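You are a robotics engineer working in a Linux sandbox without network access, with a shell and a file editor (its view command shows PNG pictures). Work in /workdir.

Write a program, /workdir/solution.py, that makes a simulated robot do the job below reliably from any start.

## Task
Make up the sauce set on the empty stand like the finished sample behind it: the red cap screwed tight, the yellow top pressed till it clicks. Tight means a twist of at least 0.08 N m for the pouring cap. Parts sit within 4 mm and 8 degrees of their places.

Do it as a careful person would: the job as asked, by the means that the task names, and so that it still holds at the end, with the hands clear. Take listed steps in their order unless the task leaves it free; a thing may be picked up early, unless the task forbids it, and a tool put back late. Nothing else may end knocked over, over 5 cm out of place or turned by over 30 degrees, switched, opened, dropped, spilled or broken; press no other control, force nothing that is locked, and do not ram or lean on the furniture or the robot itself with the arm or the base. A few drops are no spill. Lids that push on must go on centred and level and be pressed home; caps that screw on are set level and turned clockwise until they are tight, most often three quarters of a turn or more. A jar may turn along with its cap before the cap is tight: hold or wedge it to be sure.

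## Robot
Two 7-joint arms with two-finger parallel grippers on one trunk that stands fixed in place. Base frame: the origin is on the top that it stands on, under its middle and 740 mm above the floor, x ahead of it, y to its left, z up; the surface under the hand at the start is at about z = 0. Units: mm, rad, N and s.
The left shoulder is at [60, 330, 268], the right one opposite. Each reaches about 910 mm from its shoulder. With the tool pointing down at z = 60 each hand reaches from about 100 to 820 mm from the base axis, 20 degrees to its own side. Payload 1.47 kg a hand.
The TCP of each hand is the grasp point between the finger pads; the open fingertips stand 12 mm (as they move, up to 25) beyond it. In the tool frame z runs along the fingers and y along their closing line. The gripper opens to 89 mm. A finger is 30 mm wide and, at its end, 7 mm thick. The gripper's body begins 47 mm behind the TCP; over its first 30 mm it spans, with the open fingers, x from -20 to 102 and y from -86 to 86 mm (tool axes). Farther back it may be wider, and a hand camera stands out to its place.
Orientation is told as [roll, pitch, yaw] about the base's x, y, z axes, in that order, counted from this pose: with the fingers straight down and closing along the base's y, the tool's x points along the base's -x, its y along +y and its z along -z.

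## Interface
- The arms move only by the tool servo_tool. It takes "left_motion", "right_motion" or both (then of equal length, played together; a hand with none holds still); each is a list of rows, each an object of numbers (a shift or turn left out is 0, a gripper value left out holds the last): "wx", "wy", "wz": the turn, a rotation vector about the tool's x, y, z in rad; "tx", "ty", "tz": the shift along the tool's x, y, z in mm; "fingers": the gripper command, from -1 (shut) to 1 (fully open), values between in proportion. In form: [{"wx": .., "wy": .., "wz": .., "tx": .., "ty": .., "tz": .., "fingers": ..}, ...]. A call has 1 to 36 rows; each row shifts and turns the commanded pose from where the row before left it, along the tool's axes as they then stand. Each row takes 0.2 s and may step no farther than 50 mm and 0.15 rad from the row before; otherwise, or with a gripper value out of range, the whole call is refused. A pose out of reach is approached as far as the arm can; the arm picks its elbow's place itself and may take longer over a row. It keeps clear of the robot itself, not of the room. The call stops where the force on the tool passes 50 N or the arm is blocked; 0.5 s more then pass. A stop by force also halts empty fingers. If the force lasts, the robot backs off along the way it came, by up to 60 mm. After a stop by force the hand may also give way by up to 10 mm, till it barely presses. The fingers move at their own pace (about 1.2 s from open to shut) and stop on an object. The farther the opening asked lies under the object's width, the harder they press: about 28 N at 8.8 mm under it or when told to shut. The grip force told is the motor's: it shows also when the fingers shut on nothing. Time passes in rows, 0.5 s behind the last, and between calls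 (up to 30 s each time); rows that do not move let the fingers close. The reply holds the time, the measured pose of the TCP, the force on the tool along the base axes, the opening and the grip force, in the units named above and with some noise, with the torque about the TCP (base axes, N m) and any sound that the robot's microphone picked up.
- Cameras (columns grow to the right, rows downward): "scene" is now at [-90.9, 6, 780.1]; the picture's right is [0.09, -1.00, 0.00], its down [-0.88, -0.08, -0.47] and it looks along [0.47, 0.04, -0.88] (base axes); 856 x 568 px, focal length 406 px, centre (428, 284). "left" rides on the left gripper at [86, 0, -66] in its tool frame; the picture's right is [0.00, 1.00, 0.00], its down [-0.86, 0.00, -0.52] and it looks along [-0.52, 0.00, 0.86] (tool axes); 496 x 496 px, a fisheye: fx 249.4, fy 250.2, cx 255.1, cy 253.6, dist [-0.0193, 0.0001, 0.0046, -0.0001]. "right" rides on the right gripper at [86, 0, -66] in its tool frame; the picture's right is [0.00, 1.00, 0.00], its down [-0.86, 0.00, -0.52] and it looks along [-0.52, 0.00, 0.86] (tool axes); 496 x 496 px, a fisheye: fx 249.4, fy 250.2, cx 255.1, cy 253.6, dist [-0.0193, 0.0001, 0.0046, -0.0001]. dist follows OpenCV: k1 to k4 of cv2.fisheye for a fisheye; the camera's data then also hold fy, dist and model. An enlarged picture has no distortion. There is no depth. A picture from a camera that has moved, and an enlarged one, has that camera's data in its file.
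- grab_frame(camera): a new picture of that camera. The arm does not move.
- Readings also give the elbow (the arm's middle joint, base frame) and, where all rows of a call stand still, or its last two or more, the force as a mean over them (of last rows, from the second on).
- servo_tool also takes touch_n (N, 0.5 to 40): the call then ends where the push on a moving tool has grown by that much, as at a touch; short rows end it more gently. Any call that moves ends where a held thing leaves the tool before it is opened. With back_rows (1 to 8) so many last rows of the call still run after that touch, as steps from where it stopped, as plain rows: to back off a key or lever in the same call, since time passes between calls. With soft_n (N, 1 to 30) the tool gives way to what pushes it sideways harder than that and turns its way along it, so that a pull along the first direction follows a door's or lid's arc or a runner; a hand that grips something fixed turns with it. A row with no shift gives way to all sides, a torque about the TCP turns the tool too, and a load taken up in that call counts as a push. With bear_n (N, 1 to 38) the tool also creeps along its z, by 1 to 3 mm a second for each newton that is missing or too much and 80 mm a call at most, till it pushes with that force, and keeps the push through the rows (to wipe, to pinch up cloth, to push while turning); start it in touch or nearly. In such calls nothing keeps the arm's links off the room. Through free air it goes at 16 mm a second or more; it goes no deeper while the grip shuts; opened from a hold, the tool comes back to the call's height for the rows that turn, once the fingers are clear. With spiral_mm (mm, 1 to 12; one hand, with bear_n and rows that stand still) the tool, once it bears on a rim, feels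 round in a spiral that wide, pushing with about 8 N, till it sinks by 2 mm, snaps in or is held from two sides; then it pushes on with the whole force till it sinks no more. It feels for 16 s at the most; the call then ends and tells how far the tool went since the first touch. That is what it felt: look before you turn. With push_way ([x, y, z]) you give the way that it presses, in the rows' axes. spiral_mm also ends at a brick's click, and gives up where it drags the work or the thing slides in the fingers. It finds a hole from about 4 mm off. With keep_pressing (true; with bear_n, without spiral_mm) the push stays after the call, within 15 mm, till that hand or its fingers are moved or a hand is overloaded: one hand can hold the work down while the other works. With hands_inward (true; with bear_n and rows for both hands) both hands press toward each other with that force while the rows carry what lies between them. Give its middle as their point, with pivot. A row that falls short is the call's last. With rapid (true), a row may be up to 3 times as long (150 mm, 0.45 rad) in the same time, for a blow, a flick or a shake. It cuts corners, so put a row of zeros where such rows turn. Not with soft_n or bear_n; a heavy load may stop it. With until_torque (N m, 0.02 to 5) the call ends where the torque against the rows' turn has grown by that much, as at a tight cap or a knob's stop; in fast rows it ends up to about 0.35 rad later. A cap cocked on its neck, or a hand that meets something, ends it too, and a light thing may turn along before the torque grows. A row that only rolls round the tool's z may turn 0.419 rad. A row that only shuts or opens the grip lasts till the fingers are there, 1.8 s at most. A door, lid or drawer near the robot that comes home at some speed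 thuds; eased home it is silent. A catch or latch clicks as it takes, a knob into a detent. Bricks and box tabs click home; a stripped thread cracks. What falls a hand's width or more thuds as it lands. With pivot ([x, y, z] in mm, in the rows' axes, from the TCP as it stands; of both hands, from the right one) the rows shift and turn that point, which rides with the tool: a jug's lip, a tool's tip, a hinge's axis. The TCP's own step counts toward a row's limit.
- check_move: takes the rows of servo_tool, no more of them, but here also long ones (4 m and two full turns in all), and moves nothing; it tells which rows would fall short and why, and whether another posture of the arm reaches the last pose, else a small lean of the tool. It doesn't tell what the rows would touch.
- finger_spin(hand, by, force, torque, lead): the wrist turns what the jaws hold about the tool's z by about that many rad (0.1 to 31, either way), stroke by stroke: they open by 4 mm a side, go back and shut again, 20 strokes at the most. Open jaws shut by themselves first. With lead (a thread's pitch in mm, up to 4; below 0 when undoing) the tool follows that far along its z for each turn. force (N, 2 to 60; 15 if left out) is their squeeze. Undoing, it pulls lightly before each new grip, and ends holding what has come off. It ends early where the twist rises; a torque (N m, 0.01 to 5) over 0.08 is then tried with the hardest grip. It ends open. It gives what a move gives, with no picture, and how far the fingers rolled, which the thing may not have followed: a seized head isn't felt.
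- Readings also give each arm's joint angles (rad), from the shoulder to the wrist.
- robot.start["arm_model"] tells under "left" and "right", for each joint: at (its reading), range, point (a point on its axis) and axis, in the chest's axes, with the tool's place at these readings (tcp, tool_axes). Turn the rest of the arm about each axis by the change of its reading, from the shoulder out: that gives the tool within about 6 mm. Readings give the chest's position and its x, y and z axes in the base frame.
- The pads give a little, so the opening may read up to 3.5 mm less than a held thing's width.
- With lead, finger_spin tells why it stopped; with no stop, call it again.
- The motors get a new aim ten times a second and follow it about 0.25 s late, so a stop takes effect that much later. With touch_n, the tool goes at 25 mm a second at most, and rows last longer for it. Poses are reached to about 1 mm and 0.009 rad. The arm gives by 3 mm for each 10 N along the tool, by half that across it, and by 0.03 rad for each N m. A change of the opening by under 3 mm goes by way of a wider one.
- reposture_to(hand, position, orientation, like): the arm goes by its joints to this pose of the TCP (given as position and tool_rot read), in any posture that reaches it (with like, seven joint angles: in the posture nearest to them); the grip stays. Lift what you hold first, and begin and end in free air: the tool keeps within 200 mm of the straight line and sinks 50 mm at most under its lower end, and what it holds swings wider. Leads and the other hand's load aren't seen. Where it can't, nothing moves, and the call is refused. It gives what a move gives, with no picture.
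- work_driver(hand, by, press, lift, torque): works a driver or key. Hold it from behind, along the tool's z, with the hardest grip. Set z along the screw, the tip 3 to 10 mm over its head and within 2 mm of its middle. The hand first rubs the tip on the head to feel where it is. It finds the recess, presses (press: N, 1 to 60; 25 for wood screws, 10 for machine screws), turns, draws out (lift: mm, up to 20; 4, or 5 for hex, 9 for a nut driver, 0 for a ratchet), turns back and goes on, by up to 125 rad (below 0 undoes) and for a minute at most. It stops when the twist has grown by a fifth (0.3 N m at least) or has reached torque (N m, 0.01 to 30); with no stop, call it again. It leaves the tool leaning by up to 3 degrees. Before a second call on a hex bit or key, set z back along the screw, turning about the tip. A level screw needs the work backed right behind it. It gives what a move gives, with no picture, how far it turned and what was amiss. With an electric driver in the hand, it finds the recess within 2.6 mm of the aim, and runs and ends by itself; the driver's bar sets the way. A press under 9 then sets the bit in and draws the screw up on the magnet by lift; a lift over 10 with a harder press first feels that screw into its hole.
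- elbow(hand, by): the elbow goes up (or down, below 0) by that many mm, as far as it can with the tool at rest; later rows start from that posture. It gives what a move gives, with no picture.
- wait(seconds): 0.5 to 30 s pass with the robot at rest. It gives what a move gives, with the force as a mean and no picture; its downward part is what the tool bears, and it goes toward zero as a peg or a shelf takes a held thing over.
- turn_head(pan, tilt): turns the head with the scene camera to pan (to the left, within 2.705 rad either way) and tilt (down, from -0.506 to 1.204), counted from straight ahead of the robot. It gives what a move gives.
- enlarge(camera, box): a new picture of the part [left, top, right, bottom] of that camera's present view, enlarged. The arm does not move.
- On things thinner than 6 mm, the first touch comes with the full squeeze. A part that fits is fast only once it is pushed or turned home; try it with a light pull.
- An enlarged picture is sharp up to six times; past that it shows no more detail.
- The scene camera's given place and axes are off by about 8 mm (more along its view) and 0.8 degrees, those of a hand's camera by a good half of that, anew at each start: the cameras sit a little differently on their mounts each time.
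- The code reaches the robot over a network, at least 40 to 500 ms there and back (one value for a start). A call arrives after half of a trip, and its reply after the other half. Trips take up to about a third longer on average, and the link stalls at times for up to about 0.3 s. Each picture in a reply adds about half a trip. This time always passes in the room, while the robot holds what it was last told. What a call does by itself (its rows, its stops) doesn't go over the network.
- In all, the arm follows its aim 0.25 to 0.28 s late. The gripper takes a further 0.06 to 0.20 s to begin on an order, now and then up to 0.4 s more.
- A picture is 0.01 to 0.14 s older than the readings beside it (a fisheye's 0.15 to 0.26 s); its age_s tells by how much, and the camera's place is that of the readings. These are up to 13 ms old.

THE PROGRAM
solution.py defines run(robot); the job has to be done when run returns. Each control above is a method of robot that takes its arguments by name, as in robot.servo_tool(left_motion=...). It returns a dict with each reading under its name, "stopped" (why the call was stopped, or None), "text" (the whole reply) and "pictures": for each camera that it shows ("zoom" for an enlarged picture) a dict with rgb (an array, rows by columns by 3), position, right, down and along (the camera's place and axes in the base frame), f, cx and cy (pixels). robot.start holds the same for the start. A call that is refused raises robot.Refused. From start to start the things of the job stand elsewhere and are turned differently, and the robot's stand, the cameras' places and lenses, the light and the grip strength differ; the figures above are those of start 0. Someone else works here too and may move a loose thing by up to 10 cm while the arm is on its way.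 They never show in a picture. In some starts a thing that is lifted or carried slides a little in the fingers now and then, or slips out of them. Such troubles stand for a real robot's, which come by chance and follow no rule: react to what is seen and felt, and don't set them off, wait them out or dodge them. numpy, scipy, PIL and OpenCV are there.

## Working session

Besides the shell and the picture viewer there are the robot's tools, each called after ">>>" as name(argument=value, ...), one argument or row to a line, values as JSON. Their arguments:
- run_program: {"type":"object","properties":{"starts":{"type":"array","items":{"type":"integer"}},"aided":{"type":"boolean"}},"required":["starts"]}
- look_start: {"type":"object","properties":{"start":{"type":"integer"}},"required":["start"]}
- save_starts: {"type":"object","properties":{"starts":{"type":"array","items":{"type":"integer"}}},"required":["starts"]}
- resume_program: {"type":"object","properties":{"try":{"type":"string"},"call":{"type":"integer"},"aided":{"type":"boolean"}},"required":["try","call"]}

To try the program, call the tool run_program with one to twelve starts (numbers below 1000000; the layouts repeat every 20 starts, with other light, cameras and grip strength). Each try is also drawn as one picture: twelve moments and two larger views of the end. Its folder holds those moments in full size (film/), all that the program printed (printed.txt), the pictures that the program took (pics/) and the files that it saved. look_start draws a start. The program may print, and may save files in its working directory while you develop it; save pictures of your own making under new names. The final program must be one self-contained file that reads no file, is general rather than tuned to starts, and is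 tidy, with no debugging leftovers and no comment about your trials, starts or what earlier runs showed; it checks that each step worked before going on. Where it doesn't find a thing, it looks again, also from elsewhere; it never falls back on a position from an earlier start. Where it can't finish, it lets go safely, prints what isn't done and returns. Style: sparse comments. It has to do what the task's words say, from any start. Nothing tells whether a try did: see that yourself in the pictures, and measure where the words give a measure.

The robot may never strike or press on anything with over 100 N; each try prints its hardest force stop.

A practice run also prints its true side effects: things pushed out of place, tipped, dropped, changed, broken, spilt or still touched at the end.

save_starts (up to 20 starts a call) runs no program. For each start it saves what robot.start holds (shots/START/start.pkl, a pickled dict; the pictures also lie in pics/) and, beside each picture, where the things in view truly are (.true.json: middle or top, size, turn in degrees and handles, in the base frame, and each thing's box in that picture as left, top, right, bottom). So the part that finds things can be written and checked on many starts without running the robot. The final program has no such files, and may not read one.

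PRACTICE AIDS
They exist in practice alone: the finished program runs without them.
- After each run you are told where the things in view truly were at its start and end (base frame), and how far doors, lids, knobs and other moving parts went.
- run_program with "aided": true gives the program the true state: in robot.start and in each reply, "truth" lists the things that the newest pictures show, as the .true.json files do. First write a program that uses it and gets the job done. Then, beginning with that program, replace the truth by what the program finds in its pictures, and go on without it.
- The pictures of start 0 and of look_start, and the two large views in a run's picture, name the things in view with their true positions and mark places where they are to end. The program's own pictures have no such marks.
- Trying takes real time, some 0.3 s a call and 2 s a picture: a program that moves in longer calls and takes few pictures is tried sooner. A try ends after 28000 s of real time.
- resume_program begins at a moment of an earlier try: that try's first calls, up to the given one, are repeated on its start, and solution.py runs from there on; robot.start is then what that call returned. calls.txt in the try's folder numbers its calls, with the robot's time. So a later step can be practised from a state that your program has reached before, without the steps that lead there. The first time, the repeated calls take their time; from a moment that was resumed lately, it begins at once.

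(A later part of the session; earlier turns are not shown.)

View /workdir/dev/m.png

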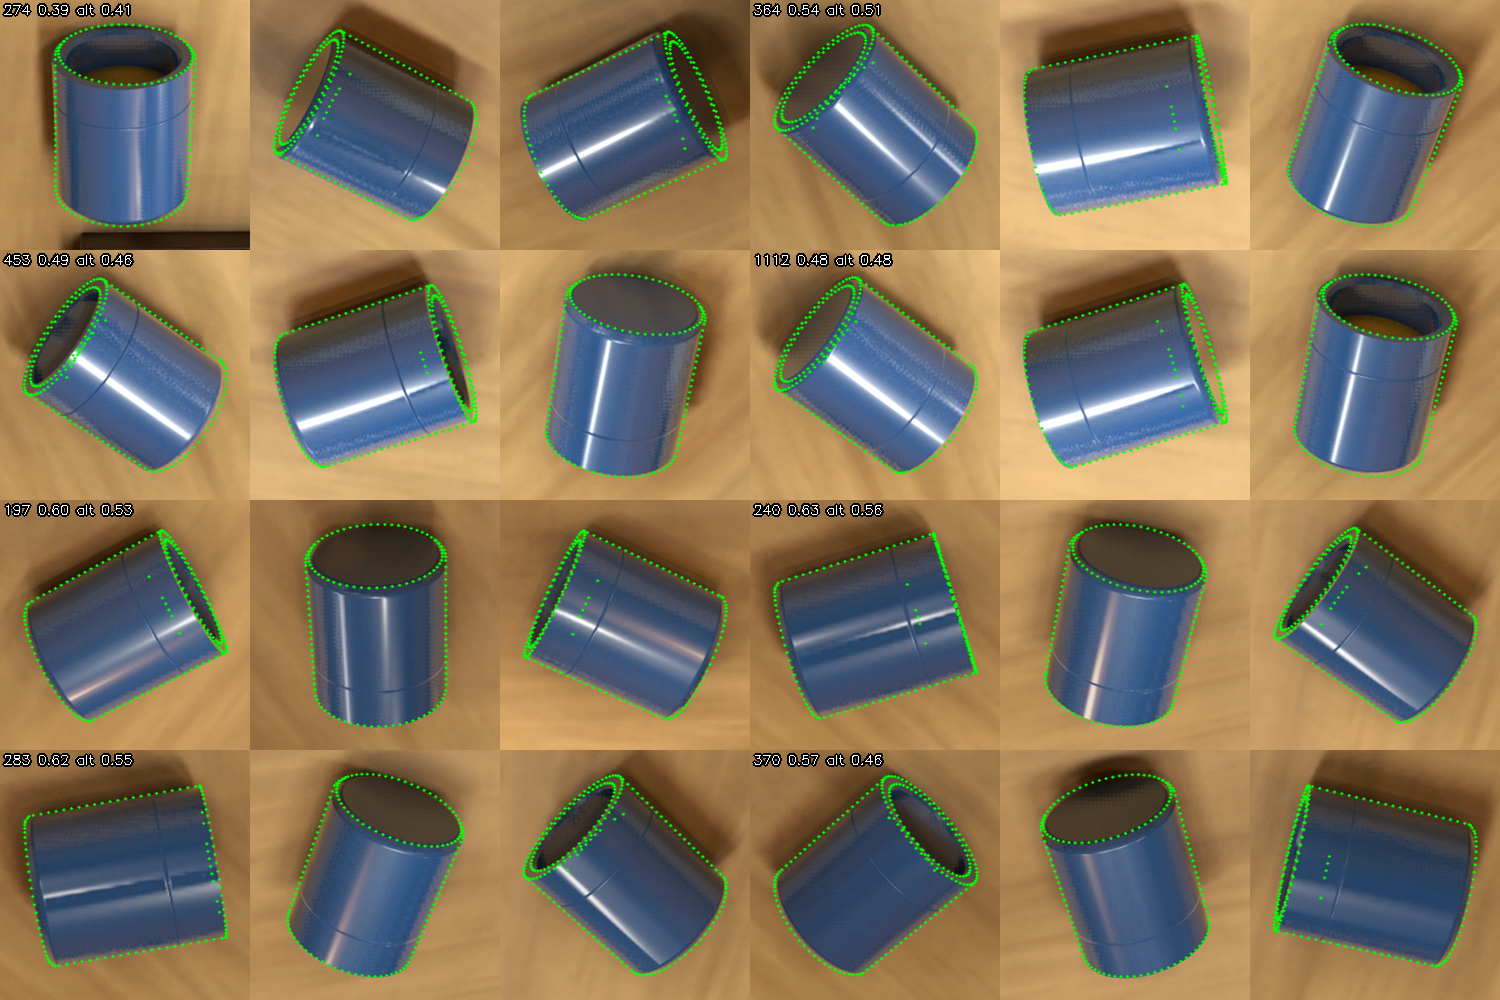

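```bash
cd /workdir; wc -l src/*.py; cat src/a_geometry.py
```

```text
  317 src/a_geometry.py
  348 src/b_vision.py
  270 src/c_robot.py
  105 src/d_table.py
  688 src/e_job.py
 1728 total
"""Make up the sauce set on the empty stand like the finished sample behind it.

Poses are 4 x 4 matrices in the base frame; a thing's origin is the middle of its foot.
"""
from functools import lru_cache
from operator import itemgetter

import cv2
import numpy as np
from numpy.linalg import inv, norm
from scipy.optimize import least_squares

rad = np.radians
first, second = itemgetter(0), itemgetter(1)


class Trouble(Exception):
    """A step did not work."""


# ---------------------------------------------------------------- geometry

def frame(position=(0, 0, 0), turn=(0, 0, 0)):
    pose = np.eye(4)
    pose[:3, :3] = cv2.Rodrigues(np.array(turn, float))[0]
    pose[:3, 3] = position
    return pose


def upright(position, yaw=0.0):
    return frame(position, (0, 0, yaw))


def raised(pose, height):
    return frame((0, 0, height)) @ pose


def at_height(pose, z):
    return raised(pose, z - pose[2, 3])


def apply(pose, points):
    return points @ pose[:3, :3].T + pose[:3, 3]


def turn_of(pose):
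    m = pose[:3, :3]
    axis = np.array([m[2, 1] - m[1, 2], m[0, 2] - m[2, 0], m[1, 0] - m[0, 1]]) / 2
    return axis * np.arctan2(norm(axis), (np.trace(m) - 1) / 2) / max(norm(axis), 1e-12)


def yaw_of(pose):
    return np.arctan2(-pose[0, 1], pose[1, 1])


def lean_of(pose):
    return np.arccos(np.clip(pose[2, 2], -1, 1))


def apart(a, b):
    return norm(a[:2, 3] - b[:2, 3])


def wrap(angle, period=2 * np.pi):
    return (angle + period / 2) % period - period / 2


def unit(v):
    return v / np.maximum(norm(v, axis=-1, keepdims=True), 1e-9)


def grid(*axes):
    return np.stack(np.meshgrid(*axes, indexing='ij'), -1).reshape(-1, len(axes))


def span(half, step):
    n = int(round(half / step))
    return np.arange(-n, n + 1) * step


def line(a, b, step=2.0):
    """Points and tangents, side by side in one array like all curves."""
    a, b = np.array(a, float), np.array(b, float)
    n = max(1, int(norm(b - a) / step))
    return np.hstack([a + np.outer((np.arange(n) + 0.5) / n, b - a), np.tile(unit(b - a), (n, 1))])


def ring(radius, centre, count=None):
    count = count or max(12, int(3 * radius))
    a = np.arange(count) * 2 * np.pi / count
    c, s, o = np.cos(a), np.sin(a), np.zeros(count)
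    return np.hstack([np.array(centre) + radius * np.stack([c, s, o], 1), np.stack([-s, c, o], 1)])


def loop(corners, step=2.0):
    return np.vstack([line(a, b, step) for a, b in zip(corners, np.roll(corners, -1, 0))])


def rectangle(x0, x1, y0, y1):
    return np.array([(x0, y0), (x1, y0), (x1, y1), (x0, y1)], float)


def level(polygon, z):
    return np.column_stack([polygon, np.full(len(polygon), float(z))])


class Prism:
    """A convex, anticlockwise polygon drawn out from z0 to z1."""

    def __init__(self, polygon, z0, z1, pose=np.eye(4), step=4.0):
        low, high = apply(pose, level(polygon, z0)), apply(pose, level(polygon, z1))
        axis = pose[:3, 2]
        self.normals = np.vstack([unit(np.cross(np.roll(low, -1, 0) - low, axis)), axis, -axis])
        self.offsets = (self.normals * np.vstack([low, high[0], low[0]])).sum(1)
        self.edges = np.vstack([loop(low, step), loop(high, step)] + [line(a, b, step) for a, b in zip(low, high)])
        self.points = np.vstack([low, high, self.edges[:, :3]])

    def distance(self, points):
        return (points @ self.normals.T - self.offsets).max(-1)

    def outline(self, eye):
        return self.edges


def box(x0, x1, y0, y1, z0, z1, **options):
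    return Prism(rectangle(x0, x1, y0, y1), z0, z1, **options)


class Round:
    """A solid of revolution: its underside's colour, then (radius, z, colour of the next face) from the foot up."""

    def __init__(self, underside, *nodes):
        self.nodes = np.array([(0, nodes[0][1])] + [n[:2] for n in nodes] + [(0, nodes[-1][1])], float)
        self.colours = [underside] + [n[2] for n in nodes]
        self.steps = np.diff(self.nodes, axis=0)
        self.normals = unit(self.steps[:, ::-1] * [1, -1])
        self.points = np.vstack([ring(r, (0, 0, z), 16)[:, :3] for r, z in self.nodes[1:-1]])

    def distance(self, points):
        rel = np.stack([norm(points[..., :2], axis=-1), points[..., 2]], -1)[..., None, :] - self.nodes[:-1]
        along = np.clip((rel * self.steps).sum(-1) / (self.steps ** 2).sum(-1), 0, 1)
        gap = norm(rel - along[..., None] * self.steps, axis=-1).min(-1)
        beside = (rel[..., 1] >= 0) != (rel[..., 1] >= self.steps[:, 1])
        crossings = beside & ((rel * self.normals).sum(-1) * self.steps[:, 1] < 0)
        return np.where(crossings.sum(-1) % 2, -gap, gap)

    def face_normals(self, face, circle):
        return np.column_stack([circle[:, [4, 3]] * [1, -1] * self.normals[face, 0],
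                                np.full(len(circle), self.normals[face, 1])])

    def outline(self, eye):
        curves = []
        for i in range(1, len(self.nodes) - 1):
            (r, z), (r1, z1), (out, up) = self.nodes[i], self.nodes[i + 1], self.normals[i]
            circle = ring(r, (0, 0, z))
            before, after = ((self.face_normals(f, circle) * (eye - circle[:, :3])).sum(1) > 0 for f in (i - 1, i))
            marked = i == 1 or self.colours[i - 1] != self.colours[i]
            curves.append(circle[before | after if marked else before != after])
            cosine = (r - up / out * (eye[2] - z)) / max(norm(eye[:2]), 1) if out > 0.1 else 1
            if abs(cosine) < 1:
                for a in np.arctan2(eye[1], eye[0]) + np.arccos(cosine) * np.array([1, -1]):
                    way = np.array([np.cos(a), np.sin(a)])
                    curves.append(line((*r * way, z), (*r1 * way, z1)))
        return np.vstack(curves)

    def patches(self):
        for i, colour in enumerate(self.colours):
            if colour in COLOURS:
                for share in (0.3, 0.7) if norm(self.steps[i]) > 8 else (0.5,):
                    r, z = self.nodes[i] + share * self.steps[i]
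                    circle = ring(r, (0, 0, z), 10)
                    yield colour, np.hstack([circle[:, :3], self.face_normals(i, circle)])


def plain(*nodes):
    return Round(None, *[(*node, None) for node in nodes])


class Shape:
    """Solids with their visible edges, further curves, solids without clear edges, and coloured patches."""

    def __init__(self, *solids, curves=(), blurred=(), patches=None, border=None):
        self.solids, self.curves, self.blurred = solids, list(curves), tuple(blurred)
        self.points = np.vstack([s.points for s in solids + self.blurred])
        self.radius, self.height = norm(self.points[:, :2], axis=1).max(), self.points[:, 2].max()
        self.round, self.middle = isinstance(solids[0], Round), np.array([0, 0, self.height / 2])
        self.patches, self.border = patches or {}, border
        if self.round:
            for colour, patch in solids[0].patches():
                self.patches[colour] = np.vstack([self.patches.get(colour, patch[:0]), patch])
            self.border = ring(self.radius + 7 + self.height / 6, self.middle, 16)[:, :3]

    def distance(self, points):
        return np.min([s.distance(points) for s in self.solids + self.blurred], 0)

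    def outline(self, eye):
        return np.vstack([s.outline(eye) for s in self.solids] + self.curves)


def distances(points, bodies, within=40.0):
    """Signed distance from each point to the nearest (shape, pose); more than `within` counts as that."""
    result = np.full(points.shape[:-1], float(within))
    for shape, pose in bodies:
        local = apply(inv(pose), points)
        near = ((local > shape.points.min(0) - within) & (local < shape.points.max(0) + within)).all(-1)
        if near.any():
            result[near] = np.minimum(result[near], shape.distance(local[near]))
    return result


def points_of(bodies):
    return np.vstack([apply(pose, shape.points) for shape, pose in bodies])


def clearance(bodies, obstacles):
    return min(distances(points_of(bodies), obstacles).min(), distances(points_of(obstacles), bodies).min())


def lowest(bodies):
    return points_of(bodies)[:, 2].min()


def headroom(bodies, obstacles, margin=12):
    """How far the bodies must go up to pass over the table and the obstacles."""
    points, needs = points_of(bodies), [margin - lowest(bodies)]
    for shape, pose in obstacles:
        inward = inv(upright(pose[:3, 3], yaw_of(pose)))
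        extent, local = apply(inward @ pose, shape.points), apply(inward, points)
        over = ((local > extent.min(0) - margin) & (local < extent.max(0) + margin))[:, :2].all(1)
        needs.append(extent[:, 2].max() + margin - local[over, 2].min(initial=np.inf))
    return max(needs)


def facing_up(polygon, z):
    return np.hstack([level(polygon, z), np.tile([0, 0, 1], (len(polygon), 1))])


# ---------------------------------------------------------------- the things

# Mean and spread of (log brightness, log red/green, log blue/green) against the table's colour.
COLOURS = {
    'table': ((0.0, 0.0, 0.01), (0.25, 0.05, 0.06)),
    'red': ((-0.65, 0.9, 0.13), (0.45, 0.3, 0.2)),
    'yellow': ((-0.05, -0.05, -0.6), (0.45, 0.12, 0.35)),
    'green': ((-0.85, -0.42, -0.18), (0.35, 0.2, 0.15)),
    'chili': ((-0.4, 0.5, 0.05), (0.25, 0.1, 0.08)),
    'blue': ((-0.3, -0.4, 0.65), (0.4, 0.18, 0.18)),
    'slate': ((-0.65, -0.14, 0.33), (0.3, 0.12, 0.18)),
    'mustard': ((-0.25, -0.02, -0.5), (0.3, 0.08, 0.45)),
    'white': ((0.2, -0.1, 0.22), (0.3, 0.07, 0.1)),
    'sauce': ((-1.0, 0.1, 0.28), (0.55, 0.18, 0.13)),
    'ochre': ((-0.75, 0.1, -0.33), (0.3, 0.07, 0.12)),
    'picks': ((-0.7, -0.03, 0.04), (0.3, 0.07, 0.12)),
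    'walnut': ((-0.85, 0.08, 0.28), (0.6, 0.17, 0.11)),
}

# What a part mostly looks like, whichever way it lies.
TINTS = {'tin': ('green',), 'bottle': ('white', 'blue', 'slate'), 'pot': ('blue', 'slate'), 'picks': ('ochre', 'mustard'),
         'lid': ('blue', 'slate'), 'cap': ('red',), 'top': ('yellow',), 'sign': ()}

# Where each part belongs on the stand.
HOMES = {
    'tin': upright((-24, -16, 10), np.pi / 2),
    'bottle': frame((-92, -16, 10)),
    'pot': frame((40, -16, 10)),
    'picks': frame((100, -16, 10)),
    'lid': frame((40, -16, 49)),
    'cap': frame((-92, -16, 84)),
    'top': frame((-24, -16, 62)),
    'sign': frame((0, 34, 10)),
}


def tablet(z):
    corners = np.array([(-23, 0), (23, 0), (23, 104), (0, 116), (-23, 104)], float)
    return Prism(corners, -3, 3, frame((0, 0, z), (np.pi / 2, 0, 0)), 2.0)


def fence(x, y, z):
    return loop(level(rectangle(-x, x, -y, y), z), x / 4)[:, :3]


SHAPES = {
    'bottle': Shape(Round('white', (23, 0, 'foot'), (24, 1.5, 'foot'), (24, 30, 'slate'), (24, 42, 'stripes'),
                          (24, 53.1, 'white'), (24, 57, 'white'), (23, 63, 'white'), (21, 69, 'white'),
                          (17, 73.5, 'white'), (12.4, 74.2, 'neck'), (12.4, 86.4, 'neck'), (9.4, 87.2, 'sauce'))),
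    'cap': Shape(Round('red', (17.2, 0, 'red'), (17.2, 16.8, 'red'), (16, 18.2, 'red'), (7, 18.8, 'red'), (2.8, 34, 'red')),
                 curves=[ring(17.2, (0, 0, 16.8)), ring(7, (0, 0, 18.8)), ring(1.75, (0, 0, 34))]),
    'tin': Shape(Round('green', (17.3, 0, 'green'), (18, 1, 'green'), (18, 52, 'shoulder'), (14.6, 52.2, 'neck'),
                       (14.8, 60.3, 'rim'), (13.1, 60.8, 'chili'))),
    'top': Shape(Round('yellow', (15.4, 11.5, 'inside'), (15.4, 0, 'rim'), (18.5, 0, 'yellow'), (18.5, 12.7, 'yellow'),
                       (17.6, 14, 'yellow')), curves=[ring(17.6, (0, 0, 14))]),
    'pot': Shape(Round('blue', (19.1, 0, 'slate'), (20, 1, 'slate'), (20, 46, 'blue'), (17, 46, 'inside'),
                       (16, 34.5, 'mustard'))),
    'lid': Shape(Round('blue', (15.5, 0, 'plug'), (15.5, 7, 'plug'), (20.5, 7, 'rim'), (20.5, 10.1, 'blue'),
                       (6.6, 14.5, 'blue'), (7.3, 22.5, 'blue'), (5.7, 27.2, 'blue')),
                 curves=[ring(6.6, (0, 0, 14.5), 30), ring(5.7, (0, 0, 27.2), 40)]),
    'picks': Shape(Round('ochre', (13.8, 0, 'ochre'), (14, 47.4, 'rim')), blurred=[plain((10, 47), (10, 65))],
                   patches={'picks': facing_up(ring(4, (0, 0, 0), 6)[:, :2], 58)}),
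    'sign': Shape(tablet(0)),
    'holder': Shape(box(-35, 35, -30, 30, 0, 8), box(-35, 35, -18, -4, 8, 24), box(-35, 35, 4, 18, 8, 24)),
    'stand': Shape(box(-128, 128, -50, 50, 0, 30, step=5.0),
                   curves=[ring(radius + 1, (*HOMES[name][:2, 3], 30))
                           for name, radius in (('bottle', 24), ('tin', 18), ('pot', 20), ('picks', 14))]
                   + [loop(level(rectangle(-24, 24, 30, 38), 30))],
                   patches={'walnut': facing_up(grid(span(116, 29), span(38, 19)), 26)}, border=fence(148, 70, 15)),
    'card': Shape(box(-85, 85, -28, 28, 0, 70, step=10.0)),
}
SHAPES['signpost'] = Shape(*SHAPES['holder'].solids, tablet(8), border=fence(48, 43, 8),
                           patches={'walnut': facing_up(grid(span(26, 13), span(22, 11)), 10)})
SHAPES['sample'] = Shape(
    *SHAPES['stand'].solids, border=SHAPES['stand'].border,
    blurred=[box(*np.stack([SHAPES[name].points.min(0) - 2, SHAPES[name].points.max(0) + 2], 1).ravel(),
                 pose=home, step=12.0) for name, home in HOMES.items()],
    patches={'walnut': facing_up(grid(span(116, 29), [-50]), 15),
             **{colour: facing_up(HOMES[name][:2, 3] + ring(8, (0, 0, 0), 6)[:, :2], HOMES[name][2, 3] + 14)
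                for name, colour in (('cap', 'red'), ('top', 'yellow'), ('lid', 'blue'))}})
```

```bash
cd /workdir; cat src/b_vision.py
```

```text
# ---------------------------------------------------------------- vision

DEBUG = []
STRIDES = np.cumsum(np.minimum(0.8 * 1.25 ** np.arange(50), 4 + np.arange(50) / 6))


class Camera:
    """The camera of a picture; `fix` is the correction of its mount."""

    def __init__(self, picture, fix=np.eye(4)):
        self.picture, self.fisheye = picture, picture.get('model') == 'fisheye'
        self.size = np.array(picture['rgb'].shape[1::-1])
        u, _, vt = np.linalg.svd(np.column_stack([picture[k] for k in ('right', 'down', 'along')]))
        self.given = frame(picture['position'])
        self.given[:3, :3] = u @ vt
        self.mount(fix)

    def mount(self, fix):
        pose = self.given @ fix
        self.eye, self.inward = pose[:3, 3], inv(pose)

    def project(self, points):
        lens, local = self.picture, apply(self.inward, points)
        if self.fisheye:
            off = np.maximum(norm(local[..., :2], axis=-1), 1e-9)
            angle = np.arctan2(off, local[..., 2])
            scale = angle * np.polyval([*lens['dist'][::-1], 1], angle ** 2) / off
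        else:
            scale = 1 / np.maximum(local[..., 2], 1)
        focal = np.array([lens['f'], lens.get('fy', lens['f'])])
        return local[..., :2] * scale[..., None] * focal + [lens['cx'] - 0.5, lens['cy'] - 0.5]

    def shows(self, pixels):
        inside = ((pixels > 3) & (pixels < self.size - 4)).all(-1)
        if self.fisheye:
            inside &= norm(pixels - [self.picture['cx'], self.picture['cy']], axis=-1) < 1.02 * self.picture['f']
        return inside

    def scale(self, pose):
        """Pixels for a millimetre at that place."""
        return self.picture['f'] / norm(pose[:3, 3] - self.eye)

    def box(self, points):
        """The part of the picture that holds the points, in the picture's proportions."""
        pixels = self.project(points)
        low, high = pixels.min(0), pixels.max(0)
        half = np.clip(((high - low) / self.size).max(), 0.1, 1) * self.size / 2
        middle = np.clip((low + high) / 2, half, self.size - half)
        return [int(round(v)) for v in np.r_[middle - half, middle + half]]


class View(Camera):
    """A picture to measure in; `blockers` are parts of the robot that may be in the way."""

    def __init__(self, picture, fix=np.eye(4), blockers=()):
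        super().__init__(picture, fix)
        self.blockers, self.cache = list(blockers), {}
        self.rgb = picture['rgb'].astype(np.float32)
        self.lab = cv2.GaussianBlur(cv2.cvtColor(self.rgb / 255, cv2.COLOR_RGB2Lab), (0, 0), 0.7)

    @staticmethod
    def sample(image, pixels):
        flat = pixels.reshape(-1, 2).astype(np.float32)
        padded = np.pad(flat, ((0, 512 - len(flat) % 512), (0, 0))).reshape(-1, 512, 2)
        values = cv2.remap(image, padded, None, cv2.INTER_LINEAR, borderMode=cv2.BORDER_REPLICATE)
        return values.reshape(-1, *image.shape[2:])[:len(flat)].reshape(pixels.shape[:-1] + image.shape[2:])

    def tones(self):
        """Log brightness and two log colour ratios of each pixel, against the table's."""
        if 'tones' not in self.cache:
            r, g, b = cv2.split(np.log(cv2.GaussianBlur(self.rgb, (0, 0), 0.7) + 10))
            tones = cv2.merge([(r + g + b) / 3, r - g, b - g])
            pixels = self.project(level(grid(np.arange(100, 520, 12), span(460, 12)), 0))
            table = self.sample(tones, pixels[self.shows(pixels)])
            wooden = table[:, 2] < np.percentile(table[:, 2], 60)
            self.cache['tones'] = tones - np.median(table[wooden], 0)
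        return self.cache['tones']

    def likeness(self, colour):
        if colour not in self.cache:
            mean, spread = np.array(COLOURS[colour], np.float32)
            self.cache[colour] = 1 / (1 + (((self.tones() - mean) / spread) ** 2).sum(-1) ** 2 / 25)
            if colour != 'table':
                self.cache[colour] *= 1 - self.likeness('table')
        return self.cache[colour]

    def grain(self, blur):
        """The direction of the edges near each pixel as a doubled angle, of length 1 at a clear edge."""
        blur = round(max(1.0, blur) * 2) / 2
        if blur not in self.cache:
            fine = max(0.6, blur / 2.5)
            smooth = cv2.GaussianBlur(self.lab, (0, 0), fine)
            gx, gy = (cv2.Sobel(smooth, cv2.CV_32F, *d, scale=fine / 8) for d in ((1, 0), (0, 1)))
            xx, yy, xy = (cv2.GaussianBlur(p.sum(-1), (0, 0), blur * 0.7) for p in (gx * gx, gy * gy, gx * gy))
            self.cache[blur] = cv2.merge([xx - yy, 2 * xy]) / (xx + yy + 0.6)[..., None]
        return self.cache[blur]

    def depths(self, points, bodies, steps):
        """How close the lines of sight to the points come to the bodies, probed at `steps` from the points."""
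        sight = self.eye - points
        probes = points[:, None] + unit(sight)[:, None] * steps[..., None]
        between = (steps > 0) & (steps < norm(sight, axis=1)[:, None] - 20)
        return np.where(between, distances(probes, bodies, 5), 5).min(1)

    def in_sight(self, points, others, margin=-0.5):
        near_lens = norm(self.eye - points, axis=1)[:, None] - np.arange(25, 150, 3)
        return (self.shows(self.project(points)) & (self.depths(points, others, STRIDES) > margin)
                & (self.depths(points, self.blockers, near_lens) > 1))

    def exposure(self, shape, pose, others):
        """The share of a thing that nothing else hides."""
        points = shape.points[::len(shape.points) // 40 + 1] * [0.8, 0.8, 0.85] + [0, 0, 5]
        return self.in_sight(apply(pose, points), others, 4).mean()

    def visible(self, shape, pose, others=()):
        """The edges of a thing that this camera can see, in the thing's frame."""
        curve = shape.outline(apply(inv(pose), self.eye))
        points = apply(pose, curve[:, :3])
        free = self.depths(points, [(shape, pose)], STRIDES) > -0.15
        return curve[free][self.in_sight(points[free], others)]

    def across(self, pose, curve, shifts=0):
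        """Pixels of a curve and its normals in the picture."""
        pixels = self.project(apply(pose, curve[:, :3]) + shifts)
        tangent = unit(self.project(apply(pose, curve[:, :3] + 0.1 * curve[:, 3:]) + shifts) - pixels)
        return pixels, tangent[..., ::-1] * [-1, 1]

    def edges(self, pose, curve, reach):
        """For each point of a curve the edge found across it within `reach` mm: pixel, normal, weight."""
        pixels, normals = self.across(pose, curve)
        reach = max(1.5, reach * self.scale(pose))
        offsets = np.arange(-int(reach) - 3, int(reach) + 4)
        probes = pixels[:, None] + offsets[:, None] * normals[:, None]
        side = normals[:, None, ::-1] * [1, -1]
        profile = np.mean([self.sample(self.lab, probes + s * side) for s in (-1.2, 0, 1.2)], 0)
        slope = norm(profile[:, 2:] - profile[:, :-2], axis=2) / 2
        left, mid, right = slope[:, :-2], slope[:, 1:-1], slope[:, 2:]
        places = offsets[2:-2] + 0.5 * (left - right) / np.minimum(left - 2 * mid + right, -1e-6)
        merit = np.sqrt(mid) * ((mid >= left) & (mid > right)) * np.exp(-np.minimum(places / reach, 9) ** 2)
        best = np.arange(len(curve)), merit.argmax(1)
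        weight = (merit[best] > 0) * np.clip((mid[best] - 0.4) / 1.5, 0, 1)
        return pixels + np.clip(places[best], -reach - 2, reach + 2)[:, None] * normals, normals, weight

    def agreement(self, pose, curve, blur, shifts=np.zeros((1, 3))):
        """How well the picture's edges run along a curve, for each shift of it."""
        if len(curve) < 12:
            return np.zeros(len(shifts))
        pixels, n = self.across(pose, curve, shifts[:, None])
        doubled = np.stack([n[..., 0] ** 2 - n[..., 1] ** 2, 2 * n[..., 0] * n[..., 1]], -1)
        return (self.sample(self.grain(blur * self.scale(pose)), pixels) * doubled).sum(-1).mean(-1)

    def tinted(self, tints, points):
        """How well each point shows one of the colours."""
        pixels = self.project(points)
        return np.max([self.sample(self.likeness(tint), pixels) for tint in tints], 0) * self.shows(pixels)

    def paint(self, shape, tints, pose, others):
        """How well the faces in sight show their colours, however the thing lies."""
        scores, weights = [1], [1e-6]
        for colour, patch in shape.patches.items():
            points = apply(pose, patch[:, :3])
            facing = (unit(self.eye - points) * (patch[:, 3:] @ pose[:3, :3].T)).sum(1).clip(0)
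            weights.extend(facing * self.in_sight(points, others + [(shape, pose)]))
            scores.extend(self.tinted(tints if colour in tints else [colour], points))
        return np.exp(np.average(np.log(np.array(scores) + 0.1), weights=weights)) - 0.1

    def colouring(self, shape, pose, shifts=np.zeros((1, 3))):
        """How well the colours suit a thing, for each shift of it."""
        sight = unit(self.eye - pose[:3, 3] - shifts)
        border = self.project(apply(pose, shape.border) + shifts[:, None])
        scores = []
        for colour, patch in shape.patches.items():
            pixels = self.project(apply(pose, patch[:, :3]) + shifts[:, None])
            facing = np.maximum(sight @ (patch[:, 3:] @ pose[:3, :3].T).T, 0) + 1e-3
            within = (self.sample(self.likeness(colour), pixels) * self.shows(pixels) * facing).sum(1) / facing.sum(1)
            scores.append(within * (1 - self.sample(self.likeness(colour), border).mean(1)))
        return np.prod(np.array(scores) + 0.02, 0) ** (1 / len(scores))


def snap(view, shape, pose, reach, spins=(0,), others=(), plane=None, step=2.0):
    """The best fit to the edges on a grid of shifts and turns around a pose, level or in the x and y of `plane`."""
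    plane = frame(pose[:3, 3]) if plane is None else plane
    shifts = grid(span(reach, step), span(reach, step)) @ plane[:3, :2].T
    best = -1, pose
    for spin in spins:
        turned = plane @ upright((0, 0, 0), spin) @ inv(plane) @ pose
        scores = view.agreement(turned, view.visible(shape, turned, others), step * 0.7, shifts)
        if scores.max() > best[0]:
            best = scores.max(), frame(shifts[scores.argmax()]) @ turned
    return best[1]


def misfits(view, pose, curve, found):
    pixels, normals, weight = found
    error = ((view.project(apply(pose, curve[:, :3])) - pixels) * normals).sum(1)
    return weight * error / max(0.5, 0.15 * view.scale(pose))


def refine(views, shape, pose, slack, others=(), basis=None, reaches=(3, 1.5, 0.8)):
    """Fit a pose to the edges in the views. `slack` is how far it may shift and turn along the axes of `basis`."""
    slack = np.array(slack, float)
    free = slack > 0
    basis = frame(pose[:3, 3]) if basis is None else basis
    start = inv(basis) @ pose

    def moved(x):
        twist = np.zeros(6)
        twist[free] = x * slack[free]
        return basis @ frame(twist[:3], twist[3:]) @ start

    def residuals(x, sights):
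        now = moved(x)
        return np.concatenate([misfits(view, now, *sight) for view, sight in zip(views, sights)] + [x / 2] * 16)

    x = np.zeros(free.sum())
    for reach in reaches:
        curves = [view.visible(shape, moved(x), others) for view in views]
        if min(map(len, curves)) < 12:
            return pose, 0.0
        sights = [(curve, view.edges(moved(x), curve, reach)) for view, curve in zip(views, curves)]
        x = least_squares(residuals, x, loss='cauchy', f_scale=max(1.0, reach), xtol=1e-3, args=(sights,)).x
    supports = [max(0, view.agreement(moved(x), curve, 0.4)[0]) for view, curve in zip(views, curves)]
    return moved(x), np.prod(supports) ** (1 / len(views))


def fit_standing(view, shape, pose, reach=12, others=(), sweep=0.12):
    pose = snap(view, shape, pose, reach, (0,) if shape.round else span(sweep, 4 / shape.radius), others)
    return refine([view], shape, pose, (9, 9, 0, 0, 0, 0 if shape.round else 0.1), others)


def judge(view, shape, pose, others, sweep=0.12):
    """Fit a thing that stands near a pose; the merit tells how well edges and colours bear it out."""
    pose, support = fit_standing(view, shape, pose, 14, others, sweep)
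    return max(support, 0) * np.sqrt(view.colouring(shape, pose)[0]), pose


def candidates(view, shape, places, others, count=3):
    """Likely poses of a thing standing at one of `places`, as (merit, pose)."""
    places, oblong = places[view.shows(view.project(places))], shape.radius > 99
    yaws = np.arange(36 if oblong else 1) * rad(10)
    scores = np.array([view.colouring(shape, upright((0, 0, 0), yaw), places) for yaw in yaws])
    found = []
    for _ in range(8 * count):
        if len(found) >= count or scores.max(initial=0) < 0.15:
            break
        k, i = np.unravel_index(scores.argmax(), scores.shape)
        scores[:, norm(places - places[i], axis=1) < shape.radius] = 0
        if view.exposure(shape, upright(places[i], yaws[k]), others) > 0.6:
            found.append(max((judge(view, shape, upright(places[i], yaws[k] + flip), others, 0.12 if oblong else 1.6)
                              for flip in ((0, np.pi) if oblong else (0,))), key=first))
    return [(merit, pose) for merit, pose in found if view.exposure(shape, pose, others) > 0.7]


def attitudes(shape):
    """The ways in which a thing may have come to lie, with its middle at the origin."""
    if shape.round:
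        ways = [((0, lean, 0), max(1, round(24 * np.sin(lean)))) for lean in rad(np.arange(0, 181, 15))]
    else:
        ways = [(turn, 48) for turn in ((np.pi / 2, 0, 0), (0, np.pi / 2, 0), (0, 0, 0))]
    return [upright((0, 0, 0), 2 * np.pi * k / count) @ frame(turn=turn) @ frame(-shape.middle)
            for turn, count in ways for k in range(count)]


def likely_poses(views, shape, places, step, others):
    """For each attitude the pose at one of `places` that suits the edges best, the likeliest first."""
    room, found = distances(places, others, 70), []
    for attitude in attitudes(shape):
        depth = -lowest([(shape, attitude)])
        resting = places[(places[:, 2] > depth - 0.6 * step) & (np.minimum(places[:, 2], room) < depth + 0.6 * step)]
        if len(resting):
            pose, shifts = frame(resting.mean(0)) @ attitude, resting - resting.mean(0)
            curves = [view.visible(shape, pose) for view in views]
            scores = sum(view.agreement(pose, curve[::len(curve) // 50 + 1], 0.6 * step, shifts)
                         for view, curve in zip(views, curves))
            found.append((scores.max(), frame(shifts[scores.argmax()]) @ pose))
    return [pose for _, pose in sorted(found, key=first, reverse=True)]


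def hunt(views, shape, tints, places, step, others):
    """The best fit of a thing that lies in any way with its middle at one of `places`, as (merit, pose)."""
    best, hues = (0, 0, None), 1.0 * (distances(places, others, 10) > 2)
    for view in views if tints else ():
        hues *= view.tinted(tints, places[:, None] + 8 * np.vstack([np.eye(3), -np.eye(3)])).mean(1) + 0.1
    for _ in range(5):
        if best[1] > 0.5 or hues.max() < 0.01:
            break
        reach = np.hypot(shape.radius, shape.height / 2) + 4 if tints else np.inf
        around = (hues > 0) & (norm(places - places[hues.argmax()], axis=1) < reach)
        hues[around] = 0
        for start in likely_poses(views, shape, places[around], step, others)[:18]:
            clear = [view for view in views if view.exposure(shape, start, others) > 0.5]
            if len(clear) > 1:
                pose, merit = refine(clear, shape, start, (9, 9, 9, 0.3, 0.3, 0.3), others,
                                     frame(apply(start, shape.middle)), (step, step / 2, 1.5, 0.8))
                merit *= np.mean([view.paint(shape, tints, pose, others) for view in clear]) ** 0.5
                length = sum(len(view.visible(shape, pose, others)) for view in clear)
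                if DEBUG: DEBUG.append((merit * length ** 0.4, merit, pose))
                if lowest([(shape, pose)]) > -3.5:
                    best = max(best, (merit * length ** 0.4, merit, pose), key=first)
    return best[1:]


def fit_mount(views, shape, pose):
    """Solve for a camera's mount and the pose of a thing that it saw from several places."""
    def place(x):
        for view in views:
            view.mount(frame(x[:3], x[3:6] / 300))
        return frame((x[6], x[7], 0)) @ pose @ upright((0, 0, 0), x[8] / 100)

    def residuals(x, sights):
        now = place(x)
        return np.concatenate([misfits(view, now, *sight) for view, sight in zip(views, sights)] + [x[:6] / 3])

    x = np.zeros(9)
    guesses = [fit_standing(view, shape, pose, 24)[0] for view in views]
    guesses = [refine([view], shape, guess, (9, 9, 9, 0, 0, 0.1))[0] for view, guess in zip(views, guesses)]
    for softness in (8, 3, 1.5, 1):
        curves = [view.visible(shape, guess) for view, guess in zip(views, guesses)]
        sights = [(curve, view.edges(guess, curve, softness ** 0.5)) for view, guess, curve in zip(views, guesses, curves)]
        x = least_squares(residuals, x, loss='cauchy', f_scale=softness, xtol=1e-4, args=(sights,)).x
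        guesses = [place(x)] * len(views)
    support = min(view.agreement(guesses[0], curve, 0.4)[0] for view, curve in zip(views, curves))
    return frame(x[:3], x[3:6] / 300), guesses[0], support


# The ink of the two lines on the tin's label by their height, every three degrees; the back is the same.
LABEL = {41.6: '037766731985554035335307977772694447910', 30.4: '000277677408833441881675456429877750000'}


def face_label(view, pose, others):
    """The tin's pose, turned to where its label is, or None if that can't be read."""
    eye = apply(inv(pose), view.eye)
    angles, turns = np.arctan2(eye[1], eye[0]) + rad(span(56, 1)), rad(span(89, 1))
    around = 18.1 * np.column_stack([np.cos(angles), np.sin(angles)])
    seen, expected = [], []
    for z, ink in LABEL.items():
        clear = view.in_sight(apply(pose, level(around, z - 3)), others)
        rgb = view.sample(view.rgb, view.project(apply(pose, np.array([level(around[clear], z + d)
                                                                       for d in span(4, 0.5)])))) + 10
        seen.append(np.log(rgb[..., 0] / rgb[..., 1]).mean(0))
        expected.append(np.interp(wrap(angles[clear] - turns[:, None], np.pi), rad(span(57, 3)), list(map(int, ink))))
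    seen, expected = np.concatenate(seen), np.hstack(expected)
    if len(seen) < 100:
        return None
    match = unit(expected - expected.mean(1, keepdims=True)) @ unit(seen - seen.mean())
    return pose @ upright((0, 0, 0), turns[match.argmax()]) if match.max() > 0.55 else None
```

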